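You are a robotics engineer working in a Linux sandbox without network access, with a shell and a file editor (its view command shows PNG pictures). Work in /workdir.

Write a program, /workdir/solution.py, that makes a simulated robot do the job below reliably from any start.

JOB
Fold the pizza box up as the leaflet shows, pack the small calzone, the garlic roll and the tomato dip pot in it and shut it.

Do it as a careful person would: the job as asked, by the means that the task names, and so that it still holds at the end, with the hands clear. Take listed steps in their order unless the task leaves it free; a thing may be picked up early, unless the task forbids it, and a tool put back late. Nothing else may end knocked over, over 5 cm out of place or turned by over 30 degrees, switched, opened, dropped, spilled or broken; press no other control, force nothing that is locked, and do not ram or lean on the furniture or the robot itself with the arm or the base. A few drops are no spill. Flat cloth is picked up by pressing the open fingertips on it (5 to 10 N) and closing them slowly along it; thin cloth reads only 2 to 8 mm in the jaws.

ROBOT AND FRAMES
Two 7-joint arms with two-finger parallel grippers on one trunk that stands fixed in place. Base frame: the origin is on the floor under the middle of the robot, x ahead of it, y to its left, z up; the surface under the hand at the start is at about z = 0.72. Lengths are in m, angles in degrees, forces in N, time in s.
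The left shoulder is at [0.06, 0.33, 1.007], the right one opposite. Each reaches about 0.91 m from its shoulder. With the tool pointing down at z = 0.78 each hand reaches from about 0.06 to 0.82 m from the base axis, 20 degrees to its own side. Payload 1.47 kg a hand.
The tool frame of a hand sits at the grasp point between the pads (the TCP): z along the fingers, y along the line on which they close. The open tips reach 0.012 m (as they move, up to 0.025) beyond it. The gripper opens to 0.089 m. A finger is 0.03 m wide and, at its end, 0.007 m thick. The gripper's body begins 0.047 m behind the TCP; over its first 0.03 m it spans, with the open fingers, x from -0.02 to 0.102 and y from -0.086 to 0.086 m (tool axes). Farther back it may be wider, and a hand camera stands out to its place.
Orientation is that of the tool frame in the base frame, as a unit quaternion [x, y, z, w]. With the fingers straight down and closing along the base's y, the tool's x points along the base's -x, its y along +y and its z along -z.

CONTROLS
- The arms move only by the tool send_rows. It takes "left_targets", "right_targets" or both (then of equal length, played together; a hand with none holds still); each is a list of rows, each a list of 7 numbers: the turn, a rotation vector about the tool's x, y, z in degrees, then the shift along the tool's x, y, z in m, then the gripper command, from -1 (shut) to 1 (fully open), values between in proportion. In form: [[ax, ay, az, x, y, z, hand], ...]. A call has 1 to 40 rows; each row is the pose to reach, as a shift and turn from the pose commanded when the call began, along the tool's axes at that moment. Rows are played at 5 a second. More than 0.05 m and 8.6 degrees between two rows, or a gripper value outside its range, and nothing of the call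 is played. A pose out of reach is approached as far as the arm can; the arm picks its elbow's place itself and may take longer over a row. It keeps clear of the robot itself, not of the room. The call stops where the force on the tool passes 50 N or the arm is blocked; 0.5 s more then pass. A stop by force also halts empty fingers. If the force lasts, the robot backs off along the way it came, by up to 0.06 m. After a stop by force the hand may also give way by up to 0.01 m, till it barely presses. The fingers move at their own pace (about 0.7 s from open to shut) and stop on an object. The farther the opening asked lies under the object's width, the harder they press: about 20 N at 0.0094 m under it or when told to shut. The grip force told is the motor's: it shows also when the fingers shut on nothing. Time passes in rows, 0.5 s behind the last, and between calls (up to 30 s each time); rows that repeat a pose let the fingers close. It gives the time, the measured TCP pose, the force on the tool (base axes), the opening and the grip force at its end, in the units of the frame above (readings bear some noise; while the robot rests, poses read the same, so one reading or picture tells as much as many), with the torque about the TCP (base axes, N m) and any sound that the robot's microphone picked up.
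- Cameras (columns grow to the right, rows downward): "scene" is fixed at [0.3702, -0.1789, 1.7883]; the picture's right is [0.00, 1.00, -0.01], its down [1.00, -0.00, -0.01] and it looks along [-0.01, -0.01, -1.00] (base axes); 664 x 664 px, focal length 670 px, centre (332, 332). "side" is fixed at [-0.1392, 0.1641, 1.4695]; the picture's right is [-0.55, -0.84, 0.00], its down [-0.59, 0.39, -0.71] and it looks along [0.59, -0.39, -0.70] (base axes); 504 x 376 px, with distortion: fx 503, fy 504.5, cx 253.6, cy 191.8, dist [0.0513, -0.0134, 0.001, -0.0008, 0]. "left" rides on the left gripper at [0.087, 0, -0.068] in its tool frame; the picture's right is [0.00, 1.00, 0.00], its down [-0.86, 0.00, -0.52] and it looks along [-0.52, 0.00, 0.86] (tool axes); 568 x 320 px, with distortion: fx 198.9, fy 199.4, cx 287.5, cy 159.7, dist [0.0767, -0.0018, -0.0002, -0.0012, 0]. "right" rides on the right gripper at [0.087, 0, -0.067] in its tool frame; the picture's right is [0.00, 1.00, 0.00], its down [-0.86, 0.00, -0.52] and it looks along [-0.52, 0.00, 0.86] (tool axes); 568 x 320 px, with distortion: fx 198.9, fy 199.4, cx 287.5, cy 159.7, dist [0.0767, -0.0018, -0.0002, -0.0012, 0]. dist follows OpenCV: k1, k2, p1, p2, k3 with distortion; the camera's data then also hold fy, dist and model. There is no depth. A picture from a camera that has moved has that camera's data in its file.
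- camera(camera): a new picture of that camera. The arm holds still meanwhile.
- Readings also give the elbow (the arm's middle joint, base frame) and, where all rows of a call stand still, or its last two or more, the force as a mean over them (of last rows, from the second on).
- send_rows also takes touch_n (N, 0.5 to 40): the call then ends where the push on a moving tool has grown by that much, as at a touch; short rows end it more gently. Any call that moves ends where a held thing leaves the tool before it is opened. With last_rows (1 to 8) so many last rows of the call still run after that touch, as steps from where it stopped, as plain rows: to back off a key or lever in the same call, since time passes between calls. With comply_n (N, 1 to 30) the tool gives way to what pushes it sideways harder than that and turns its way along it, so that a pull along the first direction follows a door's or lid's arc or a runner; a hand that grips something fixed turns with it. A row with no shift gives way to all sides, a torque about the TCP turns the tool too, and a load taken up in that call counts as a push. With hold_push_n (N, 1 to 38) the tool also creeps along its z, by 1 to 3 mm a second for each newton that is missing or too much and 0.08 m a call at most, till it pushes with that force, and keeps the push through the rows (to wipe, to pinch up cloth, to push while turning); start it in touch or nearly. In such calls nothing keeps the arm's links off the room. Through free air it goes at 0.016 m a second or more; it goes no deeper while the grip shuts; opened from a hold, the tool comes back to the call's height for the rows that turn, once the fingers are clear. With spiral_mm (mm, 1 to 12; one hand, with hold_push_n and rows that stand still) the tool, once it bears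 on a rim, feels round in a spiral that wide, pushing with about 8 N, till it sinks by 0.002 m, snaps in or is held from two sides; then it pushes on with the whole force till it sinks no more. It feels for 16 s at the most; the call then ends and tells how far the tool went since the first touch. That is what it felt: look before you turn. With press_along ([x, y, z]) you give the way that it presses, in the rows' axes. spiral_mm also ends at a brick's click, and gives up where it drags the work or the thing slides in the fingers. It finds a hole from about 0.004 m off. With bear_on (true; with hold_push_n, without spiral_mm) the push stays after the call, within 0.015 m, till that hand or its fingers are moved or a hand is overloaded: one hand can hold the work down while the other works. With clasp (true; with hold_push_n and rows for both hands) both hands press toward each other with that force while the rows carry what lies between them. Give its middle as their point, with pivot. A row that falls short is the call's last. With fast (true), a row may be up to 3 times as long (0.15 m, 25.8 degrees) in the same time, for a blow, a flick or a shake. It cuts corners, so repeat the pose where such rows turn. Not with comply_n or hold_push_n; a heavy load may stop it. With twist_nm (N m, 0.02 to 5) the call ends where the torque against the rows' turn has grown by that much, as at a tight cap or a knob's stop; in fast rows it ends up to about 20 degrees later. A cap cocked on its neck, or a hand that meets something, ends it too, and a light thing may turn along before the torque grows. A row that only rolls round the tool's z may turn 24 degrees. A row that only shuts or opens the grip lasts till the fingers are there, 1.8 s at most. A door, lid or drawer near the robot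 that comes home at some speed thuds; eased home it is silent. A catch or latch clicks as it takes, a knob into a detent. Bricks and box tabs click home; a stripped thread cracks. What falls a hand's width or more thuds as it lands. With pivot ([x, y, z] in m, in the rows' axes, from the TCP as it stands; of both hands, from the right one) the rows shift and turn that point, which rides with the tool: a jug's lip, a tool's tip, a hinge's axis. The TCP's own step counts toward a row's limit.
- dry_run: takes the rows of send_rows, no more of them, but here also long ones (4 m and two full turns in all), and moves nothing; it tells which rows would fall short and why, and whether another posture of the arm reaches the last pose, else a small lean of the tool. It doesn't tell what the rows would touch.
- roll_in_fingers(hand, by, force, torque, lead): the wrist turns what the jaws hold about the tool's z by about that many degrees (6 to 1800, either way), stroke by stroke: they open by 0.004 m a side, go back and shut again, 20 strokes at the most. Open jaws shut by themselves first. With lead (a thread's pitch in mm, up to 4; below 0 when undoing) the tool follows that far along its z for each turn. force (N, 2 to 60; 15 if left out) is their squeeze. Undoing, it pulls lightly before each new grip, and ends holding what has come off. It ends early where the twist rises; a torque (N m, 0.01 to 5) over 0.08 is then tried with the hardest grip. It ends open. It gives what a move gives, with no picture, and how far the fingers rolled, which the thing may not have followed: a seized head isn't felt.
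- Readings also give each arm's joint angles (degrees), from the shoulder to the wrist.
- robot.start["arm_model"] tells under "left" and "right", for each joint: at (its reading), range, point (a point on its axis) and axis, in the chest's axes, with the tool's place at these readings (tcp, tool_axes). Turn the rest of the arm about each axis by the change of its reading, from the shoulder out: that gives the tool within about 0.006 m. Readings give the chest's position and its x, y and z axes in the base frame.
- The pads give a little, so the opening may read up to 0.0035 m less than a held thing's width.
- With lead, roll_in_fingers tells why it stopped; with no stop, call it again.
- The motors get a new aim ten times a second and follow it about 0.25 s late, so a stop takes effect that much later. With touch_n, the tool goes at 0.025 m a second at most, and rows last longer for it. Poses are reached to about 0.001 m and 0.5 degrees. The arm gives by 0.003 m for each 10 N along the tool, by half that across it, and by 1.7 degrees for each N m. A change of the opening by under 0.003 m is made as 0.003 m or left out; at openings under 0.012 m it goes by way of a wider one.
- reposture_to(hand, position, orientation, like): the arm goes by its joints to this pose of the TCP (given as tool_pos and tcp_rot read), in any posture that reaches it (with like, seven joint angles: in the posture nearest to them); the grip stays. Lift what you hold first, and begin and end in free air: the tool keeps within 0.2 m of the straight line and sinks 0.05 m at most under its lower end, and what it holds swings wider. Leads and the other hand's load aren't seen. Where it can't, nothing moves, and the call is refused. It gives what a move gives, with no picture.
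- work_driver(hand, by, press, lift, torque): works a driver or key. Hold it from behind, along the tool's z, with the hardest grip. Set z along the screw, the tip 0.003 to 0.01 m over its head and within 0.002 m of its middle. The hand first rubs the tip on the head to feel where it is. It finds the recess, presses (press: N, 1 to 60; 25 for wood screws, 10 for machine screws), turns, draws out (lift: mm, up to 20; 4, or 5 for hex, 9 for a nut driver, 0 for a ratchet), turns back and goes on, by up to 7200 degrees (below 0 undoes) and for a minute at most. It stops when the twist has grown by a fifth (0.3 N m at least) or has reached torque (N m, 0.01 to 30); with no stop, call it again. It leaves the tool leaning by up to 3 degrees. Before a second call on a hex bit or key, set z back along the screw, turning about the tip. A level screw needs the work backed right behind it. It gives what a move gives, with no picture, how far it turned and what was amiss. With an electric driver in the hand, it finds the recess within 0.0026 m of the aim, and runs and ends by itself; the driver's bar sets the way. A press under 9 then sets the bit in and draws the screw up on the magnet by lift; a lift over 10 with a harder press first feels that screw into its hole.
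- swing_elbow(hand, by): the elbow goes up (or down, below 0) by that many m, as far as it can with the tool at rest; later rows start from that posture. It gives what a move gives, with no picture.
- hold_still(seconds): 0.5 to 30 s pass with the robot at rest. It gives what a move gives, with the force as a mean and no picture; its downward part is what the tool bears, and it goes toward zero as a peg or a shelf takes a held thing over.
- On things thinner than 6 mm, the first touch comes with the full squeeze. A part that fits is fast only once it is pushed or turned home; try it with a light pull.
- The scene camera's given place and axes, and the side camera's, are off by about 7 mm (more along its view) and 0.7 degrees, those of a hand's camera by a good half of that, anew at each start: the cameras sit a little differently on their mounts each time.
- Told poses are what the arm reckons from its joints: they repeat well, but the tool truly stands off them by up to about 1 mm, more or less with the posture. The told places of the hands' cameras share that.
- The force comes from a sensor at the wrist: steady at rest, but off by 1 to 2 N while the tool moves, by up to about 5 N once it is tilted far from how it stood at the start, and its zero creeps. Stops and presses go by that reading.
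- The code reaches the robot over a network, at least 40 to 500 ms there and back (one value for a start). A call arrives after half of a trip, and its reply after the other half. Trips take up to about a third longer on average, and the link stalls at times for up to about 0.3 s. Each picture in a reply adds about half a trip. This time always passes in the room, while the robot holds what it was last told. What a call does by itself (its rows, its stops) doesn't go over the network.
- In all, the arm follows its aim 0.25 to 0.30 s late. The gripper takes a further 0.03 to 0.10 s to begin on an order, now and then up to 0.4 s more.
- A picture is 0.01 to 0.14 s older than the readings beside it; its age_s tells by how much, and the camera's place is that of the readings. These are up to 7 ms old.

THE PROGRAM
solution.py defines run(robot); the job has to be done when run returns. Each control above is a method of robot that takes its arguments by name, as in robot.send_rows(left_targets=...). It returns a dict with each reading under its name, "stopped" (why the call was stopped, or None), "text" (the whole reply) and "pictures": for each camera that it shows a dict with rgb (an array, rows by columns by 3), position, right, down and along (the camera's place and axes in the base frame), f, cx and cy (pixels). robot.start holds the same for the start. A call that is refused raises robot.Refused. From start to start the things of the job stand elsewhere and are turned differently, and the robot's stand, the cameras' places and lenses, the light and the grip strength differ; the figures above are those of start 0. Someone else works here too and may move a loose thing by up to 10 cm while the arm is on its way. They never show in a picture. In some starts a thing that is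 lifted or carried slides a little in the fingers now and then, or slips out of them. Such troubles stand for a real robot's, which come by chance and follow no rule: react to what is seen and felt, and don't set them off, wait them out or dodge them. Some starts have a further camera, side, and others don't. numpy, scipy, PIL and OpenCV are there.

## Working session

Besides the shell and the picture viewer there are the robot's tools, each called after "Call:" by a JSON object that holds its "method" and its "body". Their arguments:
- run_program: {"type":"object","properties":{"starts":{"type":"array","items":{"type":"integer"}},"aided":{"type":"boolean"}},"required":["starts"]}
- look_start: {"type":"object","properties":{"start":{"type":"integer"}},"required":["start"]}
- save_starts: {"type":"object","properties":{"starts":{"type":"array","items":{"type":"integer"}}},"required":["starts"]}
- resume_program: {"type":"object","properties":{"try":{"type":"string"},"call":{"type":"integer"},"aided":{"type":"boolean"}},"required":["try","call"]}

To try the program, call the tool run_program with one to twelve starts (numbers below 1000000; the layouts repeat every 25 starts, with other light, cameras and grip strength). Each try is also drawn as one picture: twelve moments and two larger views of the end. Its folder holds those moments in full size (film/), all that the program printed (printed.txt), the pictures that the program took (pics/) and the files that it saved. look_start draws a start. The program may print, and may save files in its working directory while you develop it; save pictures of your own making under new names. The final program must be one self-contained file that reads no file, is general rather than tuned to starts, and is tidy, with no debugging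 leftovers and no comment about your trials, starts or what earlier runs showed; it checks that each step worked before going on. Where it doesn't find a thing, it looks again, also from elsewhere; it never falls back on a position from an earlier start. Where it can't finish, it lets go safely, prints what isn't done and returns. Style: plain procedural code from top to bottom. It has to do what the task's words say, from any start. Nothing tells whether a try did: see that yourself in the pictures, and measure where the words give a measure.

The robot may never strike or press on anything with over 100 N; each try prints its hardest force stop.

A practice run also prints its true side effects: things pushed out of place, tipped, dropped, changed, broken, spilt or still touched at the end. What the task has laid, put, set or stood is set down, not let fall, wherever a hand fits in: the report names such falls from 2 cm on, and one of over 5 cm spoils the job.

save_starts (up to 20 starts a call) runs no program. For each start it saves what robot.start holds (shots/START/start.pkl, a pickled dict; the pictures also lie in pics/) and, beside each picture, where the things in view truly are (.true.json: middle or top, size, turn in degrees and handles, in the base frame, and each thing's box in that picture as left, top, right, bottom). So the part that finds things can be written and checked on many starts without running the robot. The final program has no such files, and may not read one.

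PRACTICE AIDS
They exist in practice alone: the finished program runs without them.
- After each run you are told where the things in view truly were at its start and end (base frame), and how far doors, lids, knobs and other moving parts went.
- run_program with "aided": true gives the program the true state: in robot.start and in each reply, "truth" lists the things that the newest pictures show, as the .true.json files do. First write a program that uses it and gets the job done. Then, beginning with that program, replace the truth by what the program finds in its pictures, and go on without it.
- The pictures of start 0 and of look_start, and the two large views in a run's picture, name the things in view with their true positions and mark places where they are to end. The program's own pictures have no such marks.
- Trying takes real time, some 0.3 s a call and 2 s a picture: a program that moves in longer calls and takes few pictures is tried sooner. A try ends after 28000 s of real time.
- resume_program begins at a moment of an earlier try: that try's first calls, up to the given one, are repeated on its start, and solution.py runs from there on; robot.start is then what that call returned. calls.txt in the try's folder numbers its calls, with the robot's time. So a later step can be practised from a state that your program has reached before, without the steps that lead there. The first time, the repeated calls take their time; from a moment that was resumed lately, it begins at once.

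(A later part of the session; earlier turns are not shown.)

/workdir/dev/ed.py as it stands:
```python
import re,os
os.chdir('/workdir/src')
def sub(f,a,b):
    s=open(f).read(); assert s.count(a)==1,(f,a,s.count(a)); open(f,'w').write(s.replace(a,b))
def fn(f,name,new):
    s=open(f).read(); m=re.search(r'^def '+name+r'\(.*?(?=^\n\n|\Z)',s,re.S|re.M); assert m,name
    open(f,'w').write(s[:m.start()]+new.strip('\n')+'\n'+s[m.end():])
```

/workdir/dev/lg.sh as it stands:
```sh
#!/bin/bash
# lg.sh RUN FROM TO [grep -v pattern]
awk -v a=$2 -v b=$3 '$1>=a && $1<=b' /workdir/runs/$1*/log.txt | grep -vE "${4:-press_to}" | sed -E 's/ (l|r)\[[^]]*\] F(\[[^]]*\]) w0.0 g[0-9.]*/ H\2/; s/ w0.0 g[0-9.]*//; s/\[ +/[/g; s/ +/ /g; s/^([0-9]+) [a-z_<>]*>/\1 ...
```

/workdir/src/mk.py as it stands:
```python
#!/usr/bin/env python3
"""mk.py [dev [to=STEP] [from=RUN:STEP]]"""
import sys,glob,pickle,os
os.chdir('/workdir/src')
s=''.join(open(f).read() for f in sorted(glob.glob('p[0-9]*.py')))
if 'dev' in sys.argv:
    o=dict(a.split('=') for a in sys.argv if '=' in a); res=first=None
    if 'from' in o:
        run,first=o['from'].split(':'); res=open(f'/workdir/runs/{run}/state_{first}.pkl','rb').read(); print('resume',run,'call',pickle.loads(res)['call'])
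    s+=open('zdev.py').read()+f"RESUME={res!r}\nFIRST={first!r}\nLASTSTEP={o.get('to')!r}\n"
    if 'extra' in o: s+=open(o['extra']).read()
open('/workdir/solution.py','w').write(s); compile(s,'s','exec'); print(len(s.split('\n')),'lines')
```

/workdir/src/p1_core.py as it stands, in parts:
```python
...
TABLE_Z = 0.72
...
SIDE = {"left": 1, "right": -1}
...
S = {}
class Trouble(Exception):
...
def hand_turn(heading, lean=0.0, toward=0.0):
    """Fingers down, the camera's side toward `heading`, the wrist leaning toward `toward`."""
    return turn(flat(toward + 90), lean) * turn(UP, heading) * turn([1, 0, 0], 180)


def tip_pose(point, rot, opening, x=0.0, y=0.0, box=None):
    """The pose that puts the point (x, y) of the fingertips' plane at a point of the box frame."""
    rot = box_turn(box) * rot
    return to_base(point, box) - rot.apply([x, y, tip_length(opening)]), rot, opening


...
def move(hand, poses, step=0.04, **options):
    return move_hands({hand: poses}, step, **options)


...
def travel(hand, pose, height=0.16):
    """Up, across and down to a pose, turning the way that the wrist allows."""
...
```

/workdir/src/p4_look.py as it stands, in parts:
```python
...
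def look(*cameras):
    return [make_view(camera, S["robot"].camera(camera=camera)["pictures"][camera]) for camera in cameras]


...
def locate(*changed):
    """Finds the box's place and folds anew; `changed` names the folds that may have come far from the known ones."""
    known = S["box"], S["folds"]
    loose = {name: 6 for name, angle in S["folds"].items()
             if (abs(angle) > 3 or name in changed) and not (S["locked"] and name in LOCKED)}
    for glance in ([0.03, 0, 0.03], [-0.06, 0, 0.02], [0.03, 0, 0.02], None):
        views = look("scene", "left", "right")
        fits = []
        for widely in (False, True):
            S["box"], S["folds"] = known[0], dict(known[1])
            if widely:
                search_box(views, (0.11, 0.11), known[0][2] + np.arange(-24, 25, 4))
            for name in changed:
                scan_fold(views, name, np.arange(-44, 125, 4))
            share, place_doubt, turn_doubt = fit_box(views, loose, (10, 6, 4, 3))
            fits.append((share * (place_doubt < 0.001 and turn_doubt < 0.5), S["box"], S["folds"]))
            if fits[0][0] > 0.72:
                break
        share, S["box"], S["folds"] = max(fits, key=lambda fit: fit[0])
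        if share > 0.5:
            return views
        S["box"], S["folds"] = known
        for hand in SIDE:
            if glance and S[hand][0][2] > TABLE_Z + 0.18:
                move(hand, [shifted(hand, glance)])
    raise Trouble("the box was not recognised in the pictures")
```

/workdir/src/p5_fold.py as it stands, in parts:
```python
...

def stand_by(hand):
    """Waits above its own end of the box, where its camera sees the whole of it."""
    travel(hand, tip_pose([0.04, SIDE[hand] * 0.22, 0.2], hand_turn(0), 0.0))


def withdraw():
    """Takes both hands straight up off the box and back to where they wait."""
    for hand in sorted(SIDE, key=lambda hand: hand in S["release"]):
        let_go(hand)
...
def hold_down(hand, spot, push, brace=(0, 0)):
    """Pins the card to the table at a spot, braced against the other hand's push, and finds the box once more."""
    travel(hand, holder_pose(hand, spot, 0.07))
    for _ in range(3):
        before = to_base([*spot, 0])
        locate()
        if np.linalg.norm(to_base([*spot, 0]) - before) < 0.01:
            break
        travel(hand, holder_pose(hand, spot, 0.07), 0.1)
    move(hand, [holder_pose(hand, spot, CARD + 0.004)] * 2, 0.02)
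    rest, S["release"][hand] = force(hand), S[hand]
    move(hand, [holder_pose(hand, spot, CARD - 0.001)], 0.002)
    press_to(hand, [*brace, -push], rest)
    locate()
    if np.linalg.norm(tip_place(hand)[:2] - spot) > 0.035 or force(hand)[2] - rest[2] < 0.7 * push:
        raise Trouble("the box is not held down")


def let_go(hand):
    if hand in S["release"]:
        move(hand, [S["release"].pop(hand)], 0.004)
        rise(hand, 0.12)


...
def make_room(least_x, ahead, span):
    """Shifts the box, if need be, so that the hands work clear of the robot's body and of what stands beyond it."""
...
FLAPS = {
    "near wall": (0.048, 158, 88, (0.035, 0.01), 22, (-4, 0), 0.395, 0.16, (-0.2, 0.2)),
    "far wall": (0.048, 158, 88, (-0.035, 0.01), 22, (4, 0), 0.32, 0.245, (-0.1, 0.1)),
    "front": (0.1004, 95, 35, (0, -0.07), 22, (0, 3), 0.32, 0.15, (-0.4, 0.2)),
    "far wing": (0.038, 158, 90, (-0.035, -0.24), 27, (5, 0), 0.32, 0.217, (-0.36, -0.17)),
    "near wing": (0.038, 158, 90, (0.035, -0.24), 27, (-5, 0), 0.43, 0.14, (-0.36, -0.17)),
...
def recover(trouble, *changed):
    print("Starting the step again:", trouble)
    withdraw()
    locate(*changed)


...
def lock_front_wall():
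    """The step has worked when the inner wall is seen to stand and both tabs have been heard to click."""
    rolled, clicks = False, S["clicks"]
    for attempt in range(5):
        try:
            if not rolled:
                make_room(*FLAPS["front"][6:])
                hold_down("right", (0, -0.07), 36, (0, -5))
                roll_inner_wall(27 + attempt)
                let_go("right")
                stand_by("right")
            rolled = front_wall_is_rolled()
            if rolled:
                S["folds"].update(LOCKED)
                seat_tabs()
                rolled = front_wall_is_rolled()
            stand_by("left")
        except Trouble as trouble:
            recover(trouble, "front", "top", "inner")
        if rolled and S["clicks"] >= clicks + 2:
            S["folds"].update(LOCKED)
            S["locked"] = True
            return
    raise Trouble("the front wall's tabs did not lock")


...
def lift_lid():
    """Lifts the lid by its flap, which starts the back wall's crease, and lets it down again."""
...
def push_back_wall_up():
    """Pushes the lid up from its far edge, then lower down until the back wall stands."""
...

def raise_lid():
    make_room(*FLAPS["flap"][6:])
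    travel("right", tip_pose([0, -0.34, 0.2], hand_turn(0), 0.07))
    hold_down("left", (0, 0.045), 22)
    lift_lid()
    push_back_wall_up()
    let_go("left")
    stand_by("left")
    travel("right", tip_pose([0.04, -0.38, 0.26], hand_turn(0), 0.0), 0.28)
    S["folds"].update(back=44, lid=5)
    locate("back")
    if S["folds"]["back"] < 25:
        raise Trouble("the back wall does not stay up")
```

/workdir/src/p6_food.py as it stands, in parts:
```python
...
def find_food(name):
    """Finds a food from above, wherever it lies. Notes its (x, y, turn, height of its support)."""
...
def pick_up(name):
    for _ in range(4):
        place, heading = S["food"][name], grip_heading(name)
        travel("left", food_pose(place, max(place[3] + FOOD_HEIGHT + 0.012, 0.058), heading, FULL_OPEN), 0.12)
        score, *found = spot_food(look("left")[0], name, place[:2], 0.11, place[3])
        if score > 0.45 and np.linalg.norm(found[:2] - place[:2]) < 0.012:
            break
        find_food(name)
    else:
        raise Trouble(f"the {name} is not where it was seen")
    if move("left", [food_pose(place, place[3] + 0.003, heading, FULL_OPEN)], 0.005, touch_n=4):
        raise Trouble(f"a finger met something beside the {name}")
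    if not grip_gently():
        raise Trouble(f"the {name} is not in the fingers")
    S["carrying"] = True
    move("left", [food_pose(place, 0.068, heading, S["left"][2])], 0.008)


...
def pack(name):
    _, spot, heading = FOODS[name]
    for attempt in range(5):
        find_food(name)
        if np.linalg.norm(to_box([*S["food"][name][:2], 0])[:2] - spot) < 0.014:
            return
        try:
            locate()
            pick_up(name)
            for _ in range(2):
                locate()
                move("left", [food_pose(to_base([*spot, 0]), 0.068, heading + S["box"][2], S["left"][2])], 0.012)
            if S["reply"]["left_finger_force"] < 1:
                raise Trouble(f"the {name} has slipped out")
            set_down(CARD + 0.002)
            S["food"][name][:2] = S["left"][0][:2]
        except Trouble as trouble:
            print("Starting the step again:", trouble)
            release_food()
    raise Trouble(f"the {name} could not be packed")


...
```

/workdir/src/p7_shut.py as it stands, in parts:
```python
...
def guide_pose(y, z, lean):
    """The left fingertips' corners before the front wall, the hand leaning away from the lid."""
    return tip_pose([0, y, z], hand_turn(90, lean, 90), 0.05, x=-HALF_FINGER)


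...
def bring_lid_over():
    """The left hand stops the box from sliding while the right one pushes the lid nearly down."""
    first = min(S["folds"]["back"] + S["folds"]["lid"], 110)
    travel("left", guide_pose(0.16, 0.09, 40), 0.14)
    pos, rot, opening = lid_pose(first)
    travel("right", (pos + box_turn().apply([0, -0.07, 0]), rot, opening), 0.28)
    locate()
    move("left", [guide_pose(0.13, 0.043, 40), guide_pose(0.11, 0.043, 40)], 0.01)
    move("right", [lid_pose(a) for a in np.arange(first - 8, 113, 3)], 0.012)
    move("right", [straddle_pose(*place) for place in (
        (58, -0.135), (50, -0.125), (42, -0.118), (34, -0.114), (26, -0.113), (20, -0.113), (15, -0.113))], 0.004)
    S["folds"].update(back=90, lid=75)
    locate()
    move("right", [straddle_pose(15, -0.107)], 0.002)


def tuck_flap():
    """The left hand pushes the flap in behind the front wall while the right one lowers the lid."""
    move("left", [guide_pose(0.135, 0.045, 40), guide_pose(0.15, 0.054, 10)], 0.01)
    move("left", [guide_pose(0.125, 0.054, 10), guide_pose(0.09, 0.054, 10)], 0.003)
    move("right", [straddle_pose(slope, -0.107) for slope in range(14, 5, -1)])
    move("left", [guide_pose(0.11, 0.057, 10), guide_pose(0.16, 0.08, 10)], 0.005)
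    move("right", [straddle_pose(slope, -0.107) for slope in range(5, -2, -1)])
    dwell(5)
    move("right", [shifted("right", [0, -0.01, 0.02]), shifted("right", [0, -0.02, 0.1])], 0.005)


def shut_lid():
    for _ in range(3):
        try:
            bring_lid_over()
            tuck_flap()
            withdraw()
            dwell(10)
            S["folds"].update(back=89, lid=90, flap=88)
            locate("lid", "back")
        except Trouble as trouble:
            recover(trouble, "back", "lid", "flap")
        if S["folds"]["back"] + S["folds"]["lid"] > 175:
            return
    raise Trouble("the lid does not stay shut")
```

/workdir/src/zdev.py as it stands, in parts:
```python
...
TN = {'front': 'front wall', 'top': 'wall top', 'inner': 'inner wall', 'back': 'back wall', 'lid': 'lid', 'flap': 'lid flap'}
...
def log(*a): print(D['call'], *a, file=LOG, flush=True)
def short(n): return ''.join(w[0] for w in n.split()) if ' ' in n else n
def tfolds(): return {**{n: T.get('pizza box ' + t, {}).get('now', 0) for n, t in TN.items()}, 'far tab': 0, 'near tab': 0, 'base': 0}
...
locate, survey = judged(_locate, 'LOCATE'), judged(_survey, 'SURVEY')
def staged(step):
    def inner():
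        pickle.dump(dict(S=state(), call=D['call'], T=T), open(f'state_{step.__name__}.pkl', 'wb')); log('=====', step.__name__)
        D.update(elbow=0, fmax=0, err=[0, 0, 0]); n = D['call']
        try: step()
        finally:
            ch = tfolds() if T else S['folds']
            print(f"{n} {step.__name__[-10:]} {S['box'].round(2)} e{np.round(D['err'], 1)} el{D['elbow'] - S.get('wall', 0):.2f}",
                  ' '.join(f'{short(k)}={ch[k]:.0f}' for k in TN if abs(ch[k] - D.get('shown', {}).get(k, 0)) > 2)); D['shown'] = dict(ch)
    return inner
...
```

View /workdir/dev/b.png

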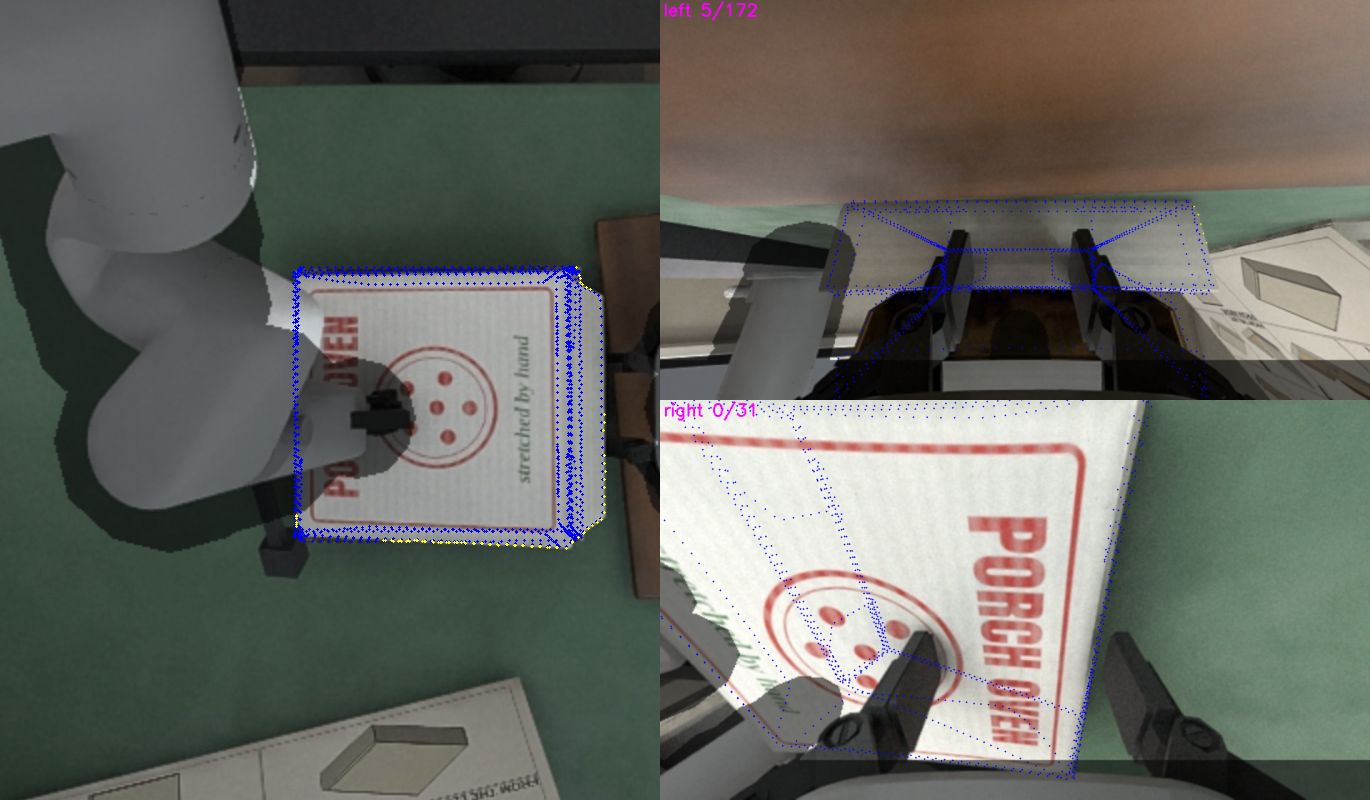

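```bash
cd /workdir; cat > /tmp/e.py <<'E'
exec(open('/workdir/dev/ed.py').read())
sub('p4_look.py','''        views = look("scene", "left", "right")
''','''        views = [view for view in look("scene", "left", "right") if view["origin"][2] > TABLE_Z + 0.1]
''')
fn('p5_fold.py','stand_by','''
def stand_by(hand):
    """Waits above its own end of the box, where its camera sees the whole of it."""
    if hand == "right" and S["folds"]["back"] > 15:
        travel(hand, tip_pose([0.04, -0.38, 0.26], hand_turn(0), 0.0), 0.28)
    else:
        travel(hand, tip_pose([0.04, SIDE[hand] * 0.22, 0.2], hand_turn(0), 0.0))
''')
fn('p5_fold.py','raise_lid','''
def raise_lid():
    for _ in range(3):
        try:
            make_room(*FLAPS["flap"][6:])
            travel("right", tip_pose([0, -0.38, 0.2], hand_turn(0), 0.07))
            hold_down("left", (0, 0.045), 22)
            if S["folds"]["back"] + S["folds"]["lid"] < 6:
                lift_lid()
            S["folds"].update(back=38, lid=0)
            push_back_wall_up()
            withdraw()
            locate("back")
        except Trouble as trouble:
            recover(trouble, "back")
        if S["folds"]["back"] > 22:
            return
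    raise Trouble("the back wall does not stay up")
''')
sub('p7_shut.py','''    travel("left", guide_pose(0.16, 0.09, 40), 0.14)
''','''    travel("left", guide_pose(0.17, 0.15, 40))
''')
sub('p7_shut.py','''    move("left", [guide_pose(0.13, 0.043, 40), guide_pose(0.11, 0.043, 40)], 0.01)
''','''    S["release"]["left"] = guide_pose(0.17, 0.07, 25)
    move("left", [guide_pose(0.15, 0.07, 40), guide_pose(0.13, 0.043, 40), guide_pose(0.11, 0.043, 40)], 0.01)
''')
sub('p7_shut.py','''    S["folds"].update(back=90, lid=75)
    locate()
''','')
sub('p7_shut.py','''            recover(trouble, "back", "lid", "flap")''','''            let_go("left")
            S["folds"].update(back=49, lid=42)
            recover(trouble, "back", "lid", "flap")''')
sub('p6_food.py','''place[:2]) < 0.012:''','''place[:2]) < 0.016:''')
sub('p6_food.py','''    for attempt in range(5):
        find_food(name)
        if np.linalg.norm(''','''    put = False
    for _ in range(6):
        find_food(name)
        if put and np.linalg.norm(''')
sub('p6_food.py','''            locate()
            pick_up(name)
''','''            put = False
            locate()
            pick_up(name)
''')
sub('p6_food.py','''            S["food"][name][:2] = S["left"][0][:2]
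''','''            put, S["food"][name][:2] = True, S["left"][0][:2]
''')
sub('zdev.py',"def short(n): return ''.join(w[0] for w in n.split()) if ' ' in n else n","def short(n): return ''.join(w[0] for w in n.replace('wing','W').split()) if ' ' in n else n")
E
python3 /tmp/e.py; cd src; ./mk.py dev from=052_start0:shut_lid
```

```text
resume 052_start0 call 682
1466 lines
```

Call:
{"method": "resume_program", "body": {"try": "052_start0", "call": 682, "aided": true}}

```text
start 0: the program ran to its end; ended at 1104 s after 28 calls; force stops 0; side effects: none; picture: runs/053_start0/film.png
truly, at the start (base frame, m): pizza box middle [0.404, -0.229, 0.721], turned 166.0 degrees; small calzone middle [0.524, 0.097, 0.748], turned -84.0 degrees; pizza box inside top [0.404, -0.231, 0.723], turned 166.0 degrees; garlic roll middle [0.405, 0.086, 0.748], turned 96.0 degrees; tomato dip pot middle [0.323, 0.078, 0.748], turned -84.0 degrees; pizza box left side middle [0.526, -0.26, 0.721], turned to 0.0 degrees (shut 90.0, open 0.0); serving board middle [0.44, 0.089, 0.726], turned -84.0 degrees; box leaflet middle [0.797, -0.219, 0.853], turned -76.0 degrees; pizza box left back ear middle [0.494, -0.387, 0.721], turned to 0.0 degrees (shut 90.0, open 0.0); pizza box left front ear middle [0.559, -0.132, 0.721], turned to -0.0 degrees (shut 90.0, open 0.0); pizza box inner wall middle [0.45, -0.05, 0.721], turned to 0.0 degrees (shut 90.0, open 0.0); pizza box back wall middle [0.372, -0.356, 0.721], turned to 0.0 degrees (shut 90.0, open 0.0); pizza box wall top middle [0.444, -0.076, 0.721], turned to -0.0 degrees (shut 90.0, open 0.0); pizza box front wall middle [0.437, -0.103, 0.721], turned to -0.0 degrees (shut 90.0, open 0.0); pizza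 box right front ear middle [0.316, -0.07, 0.721], turned to -0.0 degrees (shut 90.0, open 0.0); pizza box left lid wing middle [0.453, -0.51, 0.721], turned to 0.0 degrees (shut 90.0, open 0.0)
truly, at the end (base frame, m): pizza box middle [0.437, -0.1, 0.721], turned 180.0 degrees; small calzone middle [0.434, -0.144, 0.739], turned -90.0 degrees; pizza box inside top [0.437, -0.102, 0.723], turned 180.0 degrees; garlic roll middle [0.476, -0.062, 0.739], turned 11.0 degrees; tomato dip pot middle [0.399, -0.061, 0.739], turned 0.0 degrees; pizza box wall top middle [0.437, 0.003, 0.77], turned to 87.2 degrees (shut 90.0, open 0.0); serving board middle [0.44, 0.089, 0.726], turned -84.0 degrees; pizza box front wall middle [0.437, 0.007, 0.746], turned to 89.4 degrees (shut 90.0, open 0.0); pizza box left front ear middle [0.51, 0.003, 0.746], turned to 89.6 degrees (shut 90.0, open 0.0); pizza box lid flap middle [0.437, -0.005, 0.751], turned to 87.2 degrees (shut 90.0, open 0.0); pizza box inner wall middle [0.437, 0.0, 0.746], turned to 91.9 degrees (shut 90.0, open 0.0); pizza box right front ear middle [0.365, 0.004, 0.746], turned to 89.6 degrees (shut 90.0, open 0.0); pizza box lid middle [0.437, -0.107, 0.77], turned to 92.3 degrees (shut 90.0, open 0.0); pizza box left lid wing middle [0.532, -0.104, 0.751], turned to 94.2 degrees (shut 90.0, open 0.0); pizza box left side middle [0.538, -0.101, 0.746], turned to 89.9 degrees (shut 90.0, open 0.0); pizza box right lid wing middle [0.343, -0.103, 0.751], turned to 98.4 degrees (shut 90.0, open 0.0)
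truly, parts that move: pizza box left side turns from 90 (shut) to 0 (open) degrees: 0 at the start, 0 to 158.3 on the way, 89.9 at the end; pizza box left back ear turns from 90 (shut) to 0 (open) degrees: 0 at the start, -70.5 to 151.5 on the way, 89.4 at the end; pizza box left front ear turns from 90 (shut) to 0 (open) degrees: -0 at the start, -70.6 to 149.4 on the way, 89.6 at the end; pizza box inner wall turns from 90 (shut) to 0 (open) degrees: 0 at the start, 0 to 109.7 on the way, 91.9 at the end; pizza box back wall turns from 90 (shut) to 0 (open) degrees: 0 at the start, -0.2 to 90.5 on the way, 87.4 at the end; pizza box wall top turns from 90 (shut) to 0 (open) degrees: -0 at the start, -0 to 97.9 on the way, 87.2 at the end; pizza box front wall turns from 90 (shut) to 0 (open) degrees: -0 at the start, -0 to 90.6 on the way, 89.4 at the end; pizza box right front ear turns from 90 (shut) to 0 (open) degrees: -0 at the start, -72.4 to 150.2 on the way, 89.6 at the end
682 shut_lid [ 0.44 -0.1  -0.38] e[0.7 0.5 0.3] el0.37 back=87 lid=92 flap=87
The box is folded, packed and shut.
```

View /workdir/runs/053_start0/film.png

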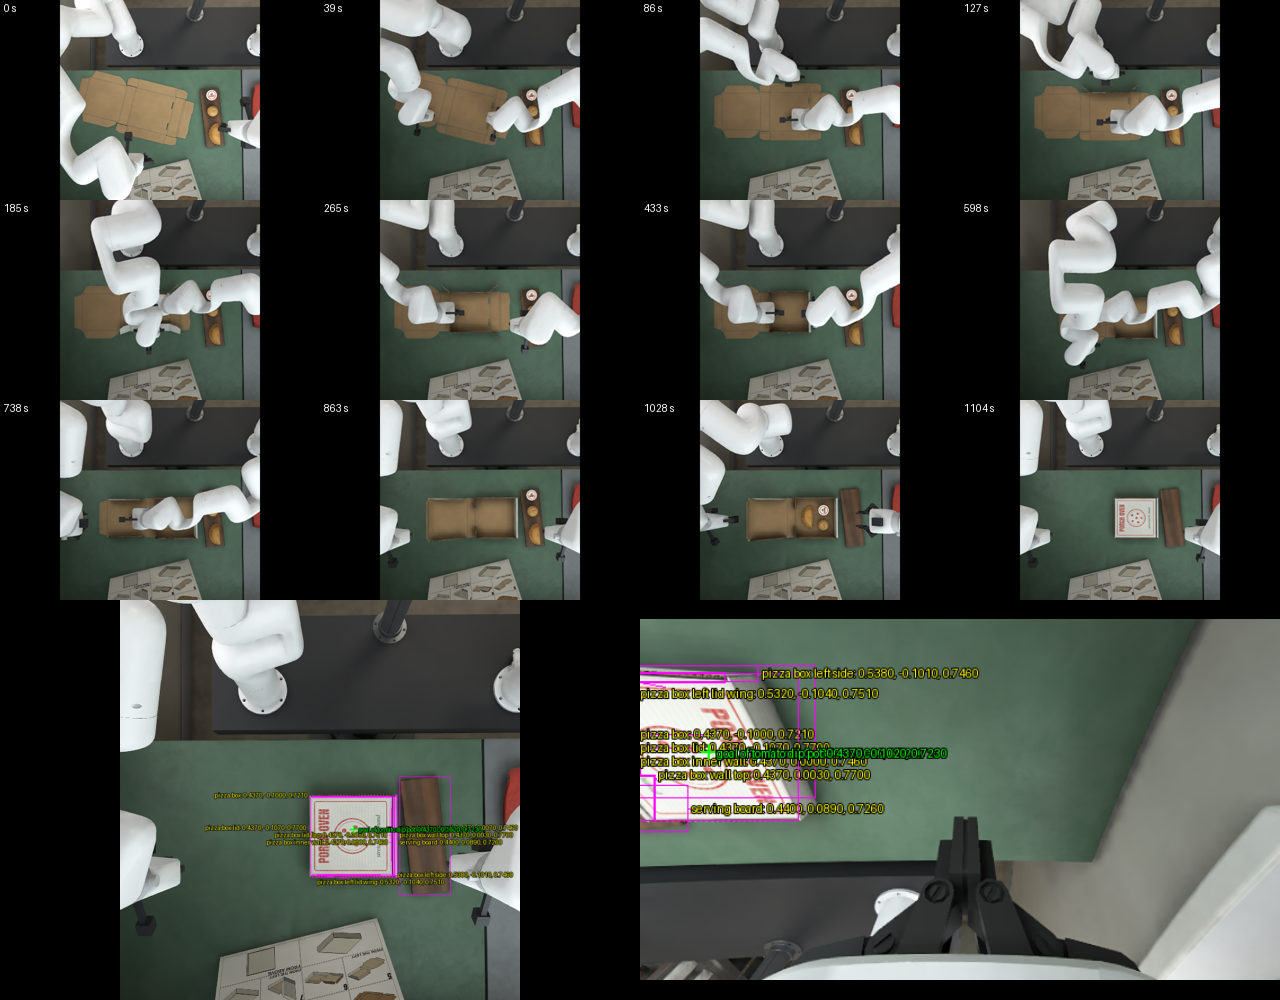

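```bash
cd /workdir; W=170 dev/lg.sh 053 682 735 "rise"
cp -r src /workdir/dev/src_053
```

```text
682 ===== shut_lid
683 travel l*[-0.9 181.6 140.9] F[-1.9 -0.4 0.1] w50.0 j[17 -1 2 140 60 45 63] front=89 top=88 inner=92 back=34 lid=-1 flap=60 fw=90 ffe=90 fbe=89 fW=94 nw=90 nfe=90 nbe=
684 travel r*[-0.7 -413.2 96.9] F[-0.5 -0. 1.4] w80.5 j[8 17 -45 125 33 62 -58] 
687 LOCATE [0.438 -0.103 -0.298] [0.59, 0.59] err[0.7 -0.5 -0.3] 3.3s
688 bring_lid_over l*[0.1 121.8 33.1] F[-2. -0.3 0.2] w50.0 
689 bring_lid_over r*[1.1 -85.1 193.8] F[-0.9 -0.9 1. ] w79.9 lid=21
690 bring_lid_over r*[1.2 -74.9 56.2] F[-0.5 0.6 2.6] w80.7 g1.1 back=90 lid=73 fbe=90 nbe=90
691 bring_lid_over r*[1.3 -69.7 55.6] F[-0.2 -0.9 2.1] w80.5 lid=74
692 tuck_flap l*[0. 165.6 51.1] F[-0.4 0.2 0. ] w50.0 
693 tuck_flap l*[0.3 106.8 50.9] F[-0.8 6. 1.1] w50.0 g0.5 r[1.5 -71.2 59. ] F[-2.1 -2.7 6.6] w83.2 g4.6 front=90 back=86 lid=75 flap=93
694 tuck_flap l[0.5 105.8 51.1] F[-0.4 4.2 0.7] w50.0 r*[3. -70.6 50.4] F[-2.3 -2.8 12.4] w84.8 g6.9 front=89 lid=80 flap=101
695 tuck_flap l*[0.2 175.2 77.2] F[-0.5 0.6 0.2] w50.0 r[2.9 -70.6 46.9] F[0.1 -2.2 6. ] w82.9 g3.3 back=87 lid=82 flap=90
696 tuck_flap r*[1.3 -69.8 35.5] F[0.1 -0.6 2.6] w81.3 lid=92 flap=88
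696 ! stopped in row 7 (right hand): the held thing left the tool; the commanded pose is now the measured one
697 tuck_flap r*[0.2 -70.5 35.8] F[0.1 -1. 3.3] w80.7 g0.6 
698 tuck_flap 
699 tuck_flap r*[0.3 -90.2 134.7] F[-0.3 0.4 0.8] w79.9 
700 let_go l*[0.4 183.8 63.6] F[-1.3 -0.1 0.2] w50.0 
704 travel l*[39.5 219.6 199.3] F[0.3 0.8 0.1] j[29 2 -2 119 0 60 27] 
706 travel r*[39.6 -379.9 259.2] F[-0.4 0.5 0.9] j[18 -8 -36 118 -5 68 -16] 
707 shut_lid 
710 LOCATE [0.437 -0.1 -0.379] [0.54, 0.68] err[0.1 -0. -0.1] back:86/87 lid:93/92 6.4s
```

```bash
cd /workdir; cat > /tmp/e.py <<'E'
exec(open('/workdir/dev/ed.py').read())
sub('p7_shut.py','''    move("left", [guide_pose(0.11, 0.057, 10), guide_pose(0.16, 0.08, 10)], 0.005)
''','''    move("left", [guide_pose(0.11, 0.057, 10), S["release"].pop("left")], 0.005)
''')
sub('p7_shut.py','guide_pose(0.17, 0.07, 25)','guide_pose(0.165, 0.08, 10)')
sub('zdev.py','''            print(f"{n} {step.__name__[-10:]} {S['box'].round(2)} e{np.round(D['err'], 1)} el{D['elbow'] - S.get('wall', 0):.2f}",
                  ' '.join(f'{short(k)}={ch[k]:.0f}' for k in TN if abs(ch[k] - D.get('shown', {}).get(k, 0)) > 2)); D['shown'] = dict(ch)''',
'''            log('#####', f"{n} {step.__name__[-10:]} {S['box'].round(3)} e{np.round(D['err'], 1)} el{D['elbow'] - S.get('wall', 0):.2f}",
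                  ' '.join(f'{short(k)}={ch[k]:.0f}' for k in TN if abs(ch[k] - D.get('shown', {}).get(k, 0)) > 2)); D['shown'] = dict(ch)''')
sub('zdev.py','''def short(n)''','''def print(*a, **k):
    if 'file' not in k: log('PRINT', *a); a = (D['call'], *a)
    __import__('builtins').print(*a, **k)
def short(n)''')
E
python3 /tmp/e.py; cd src; ./mk.py dev; nproc
```

```text
1469 lines
2
```

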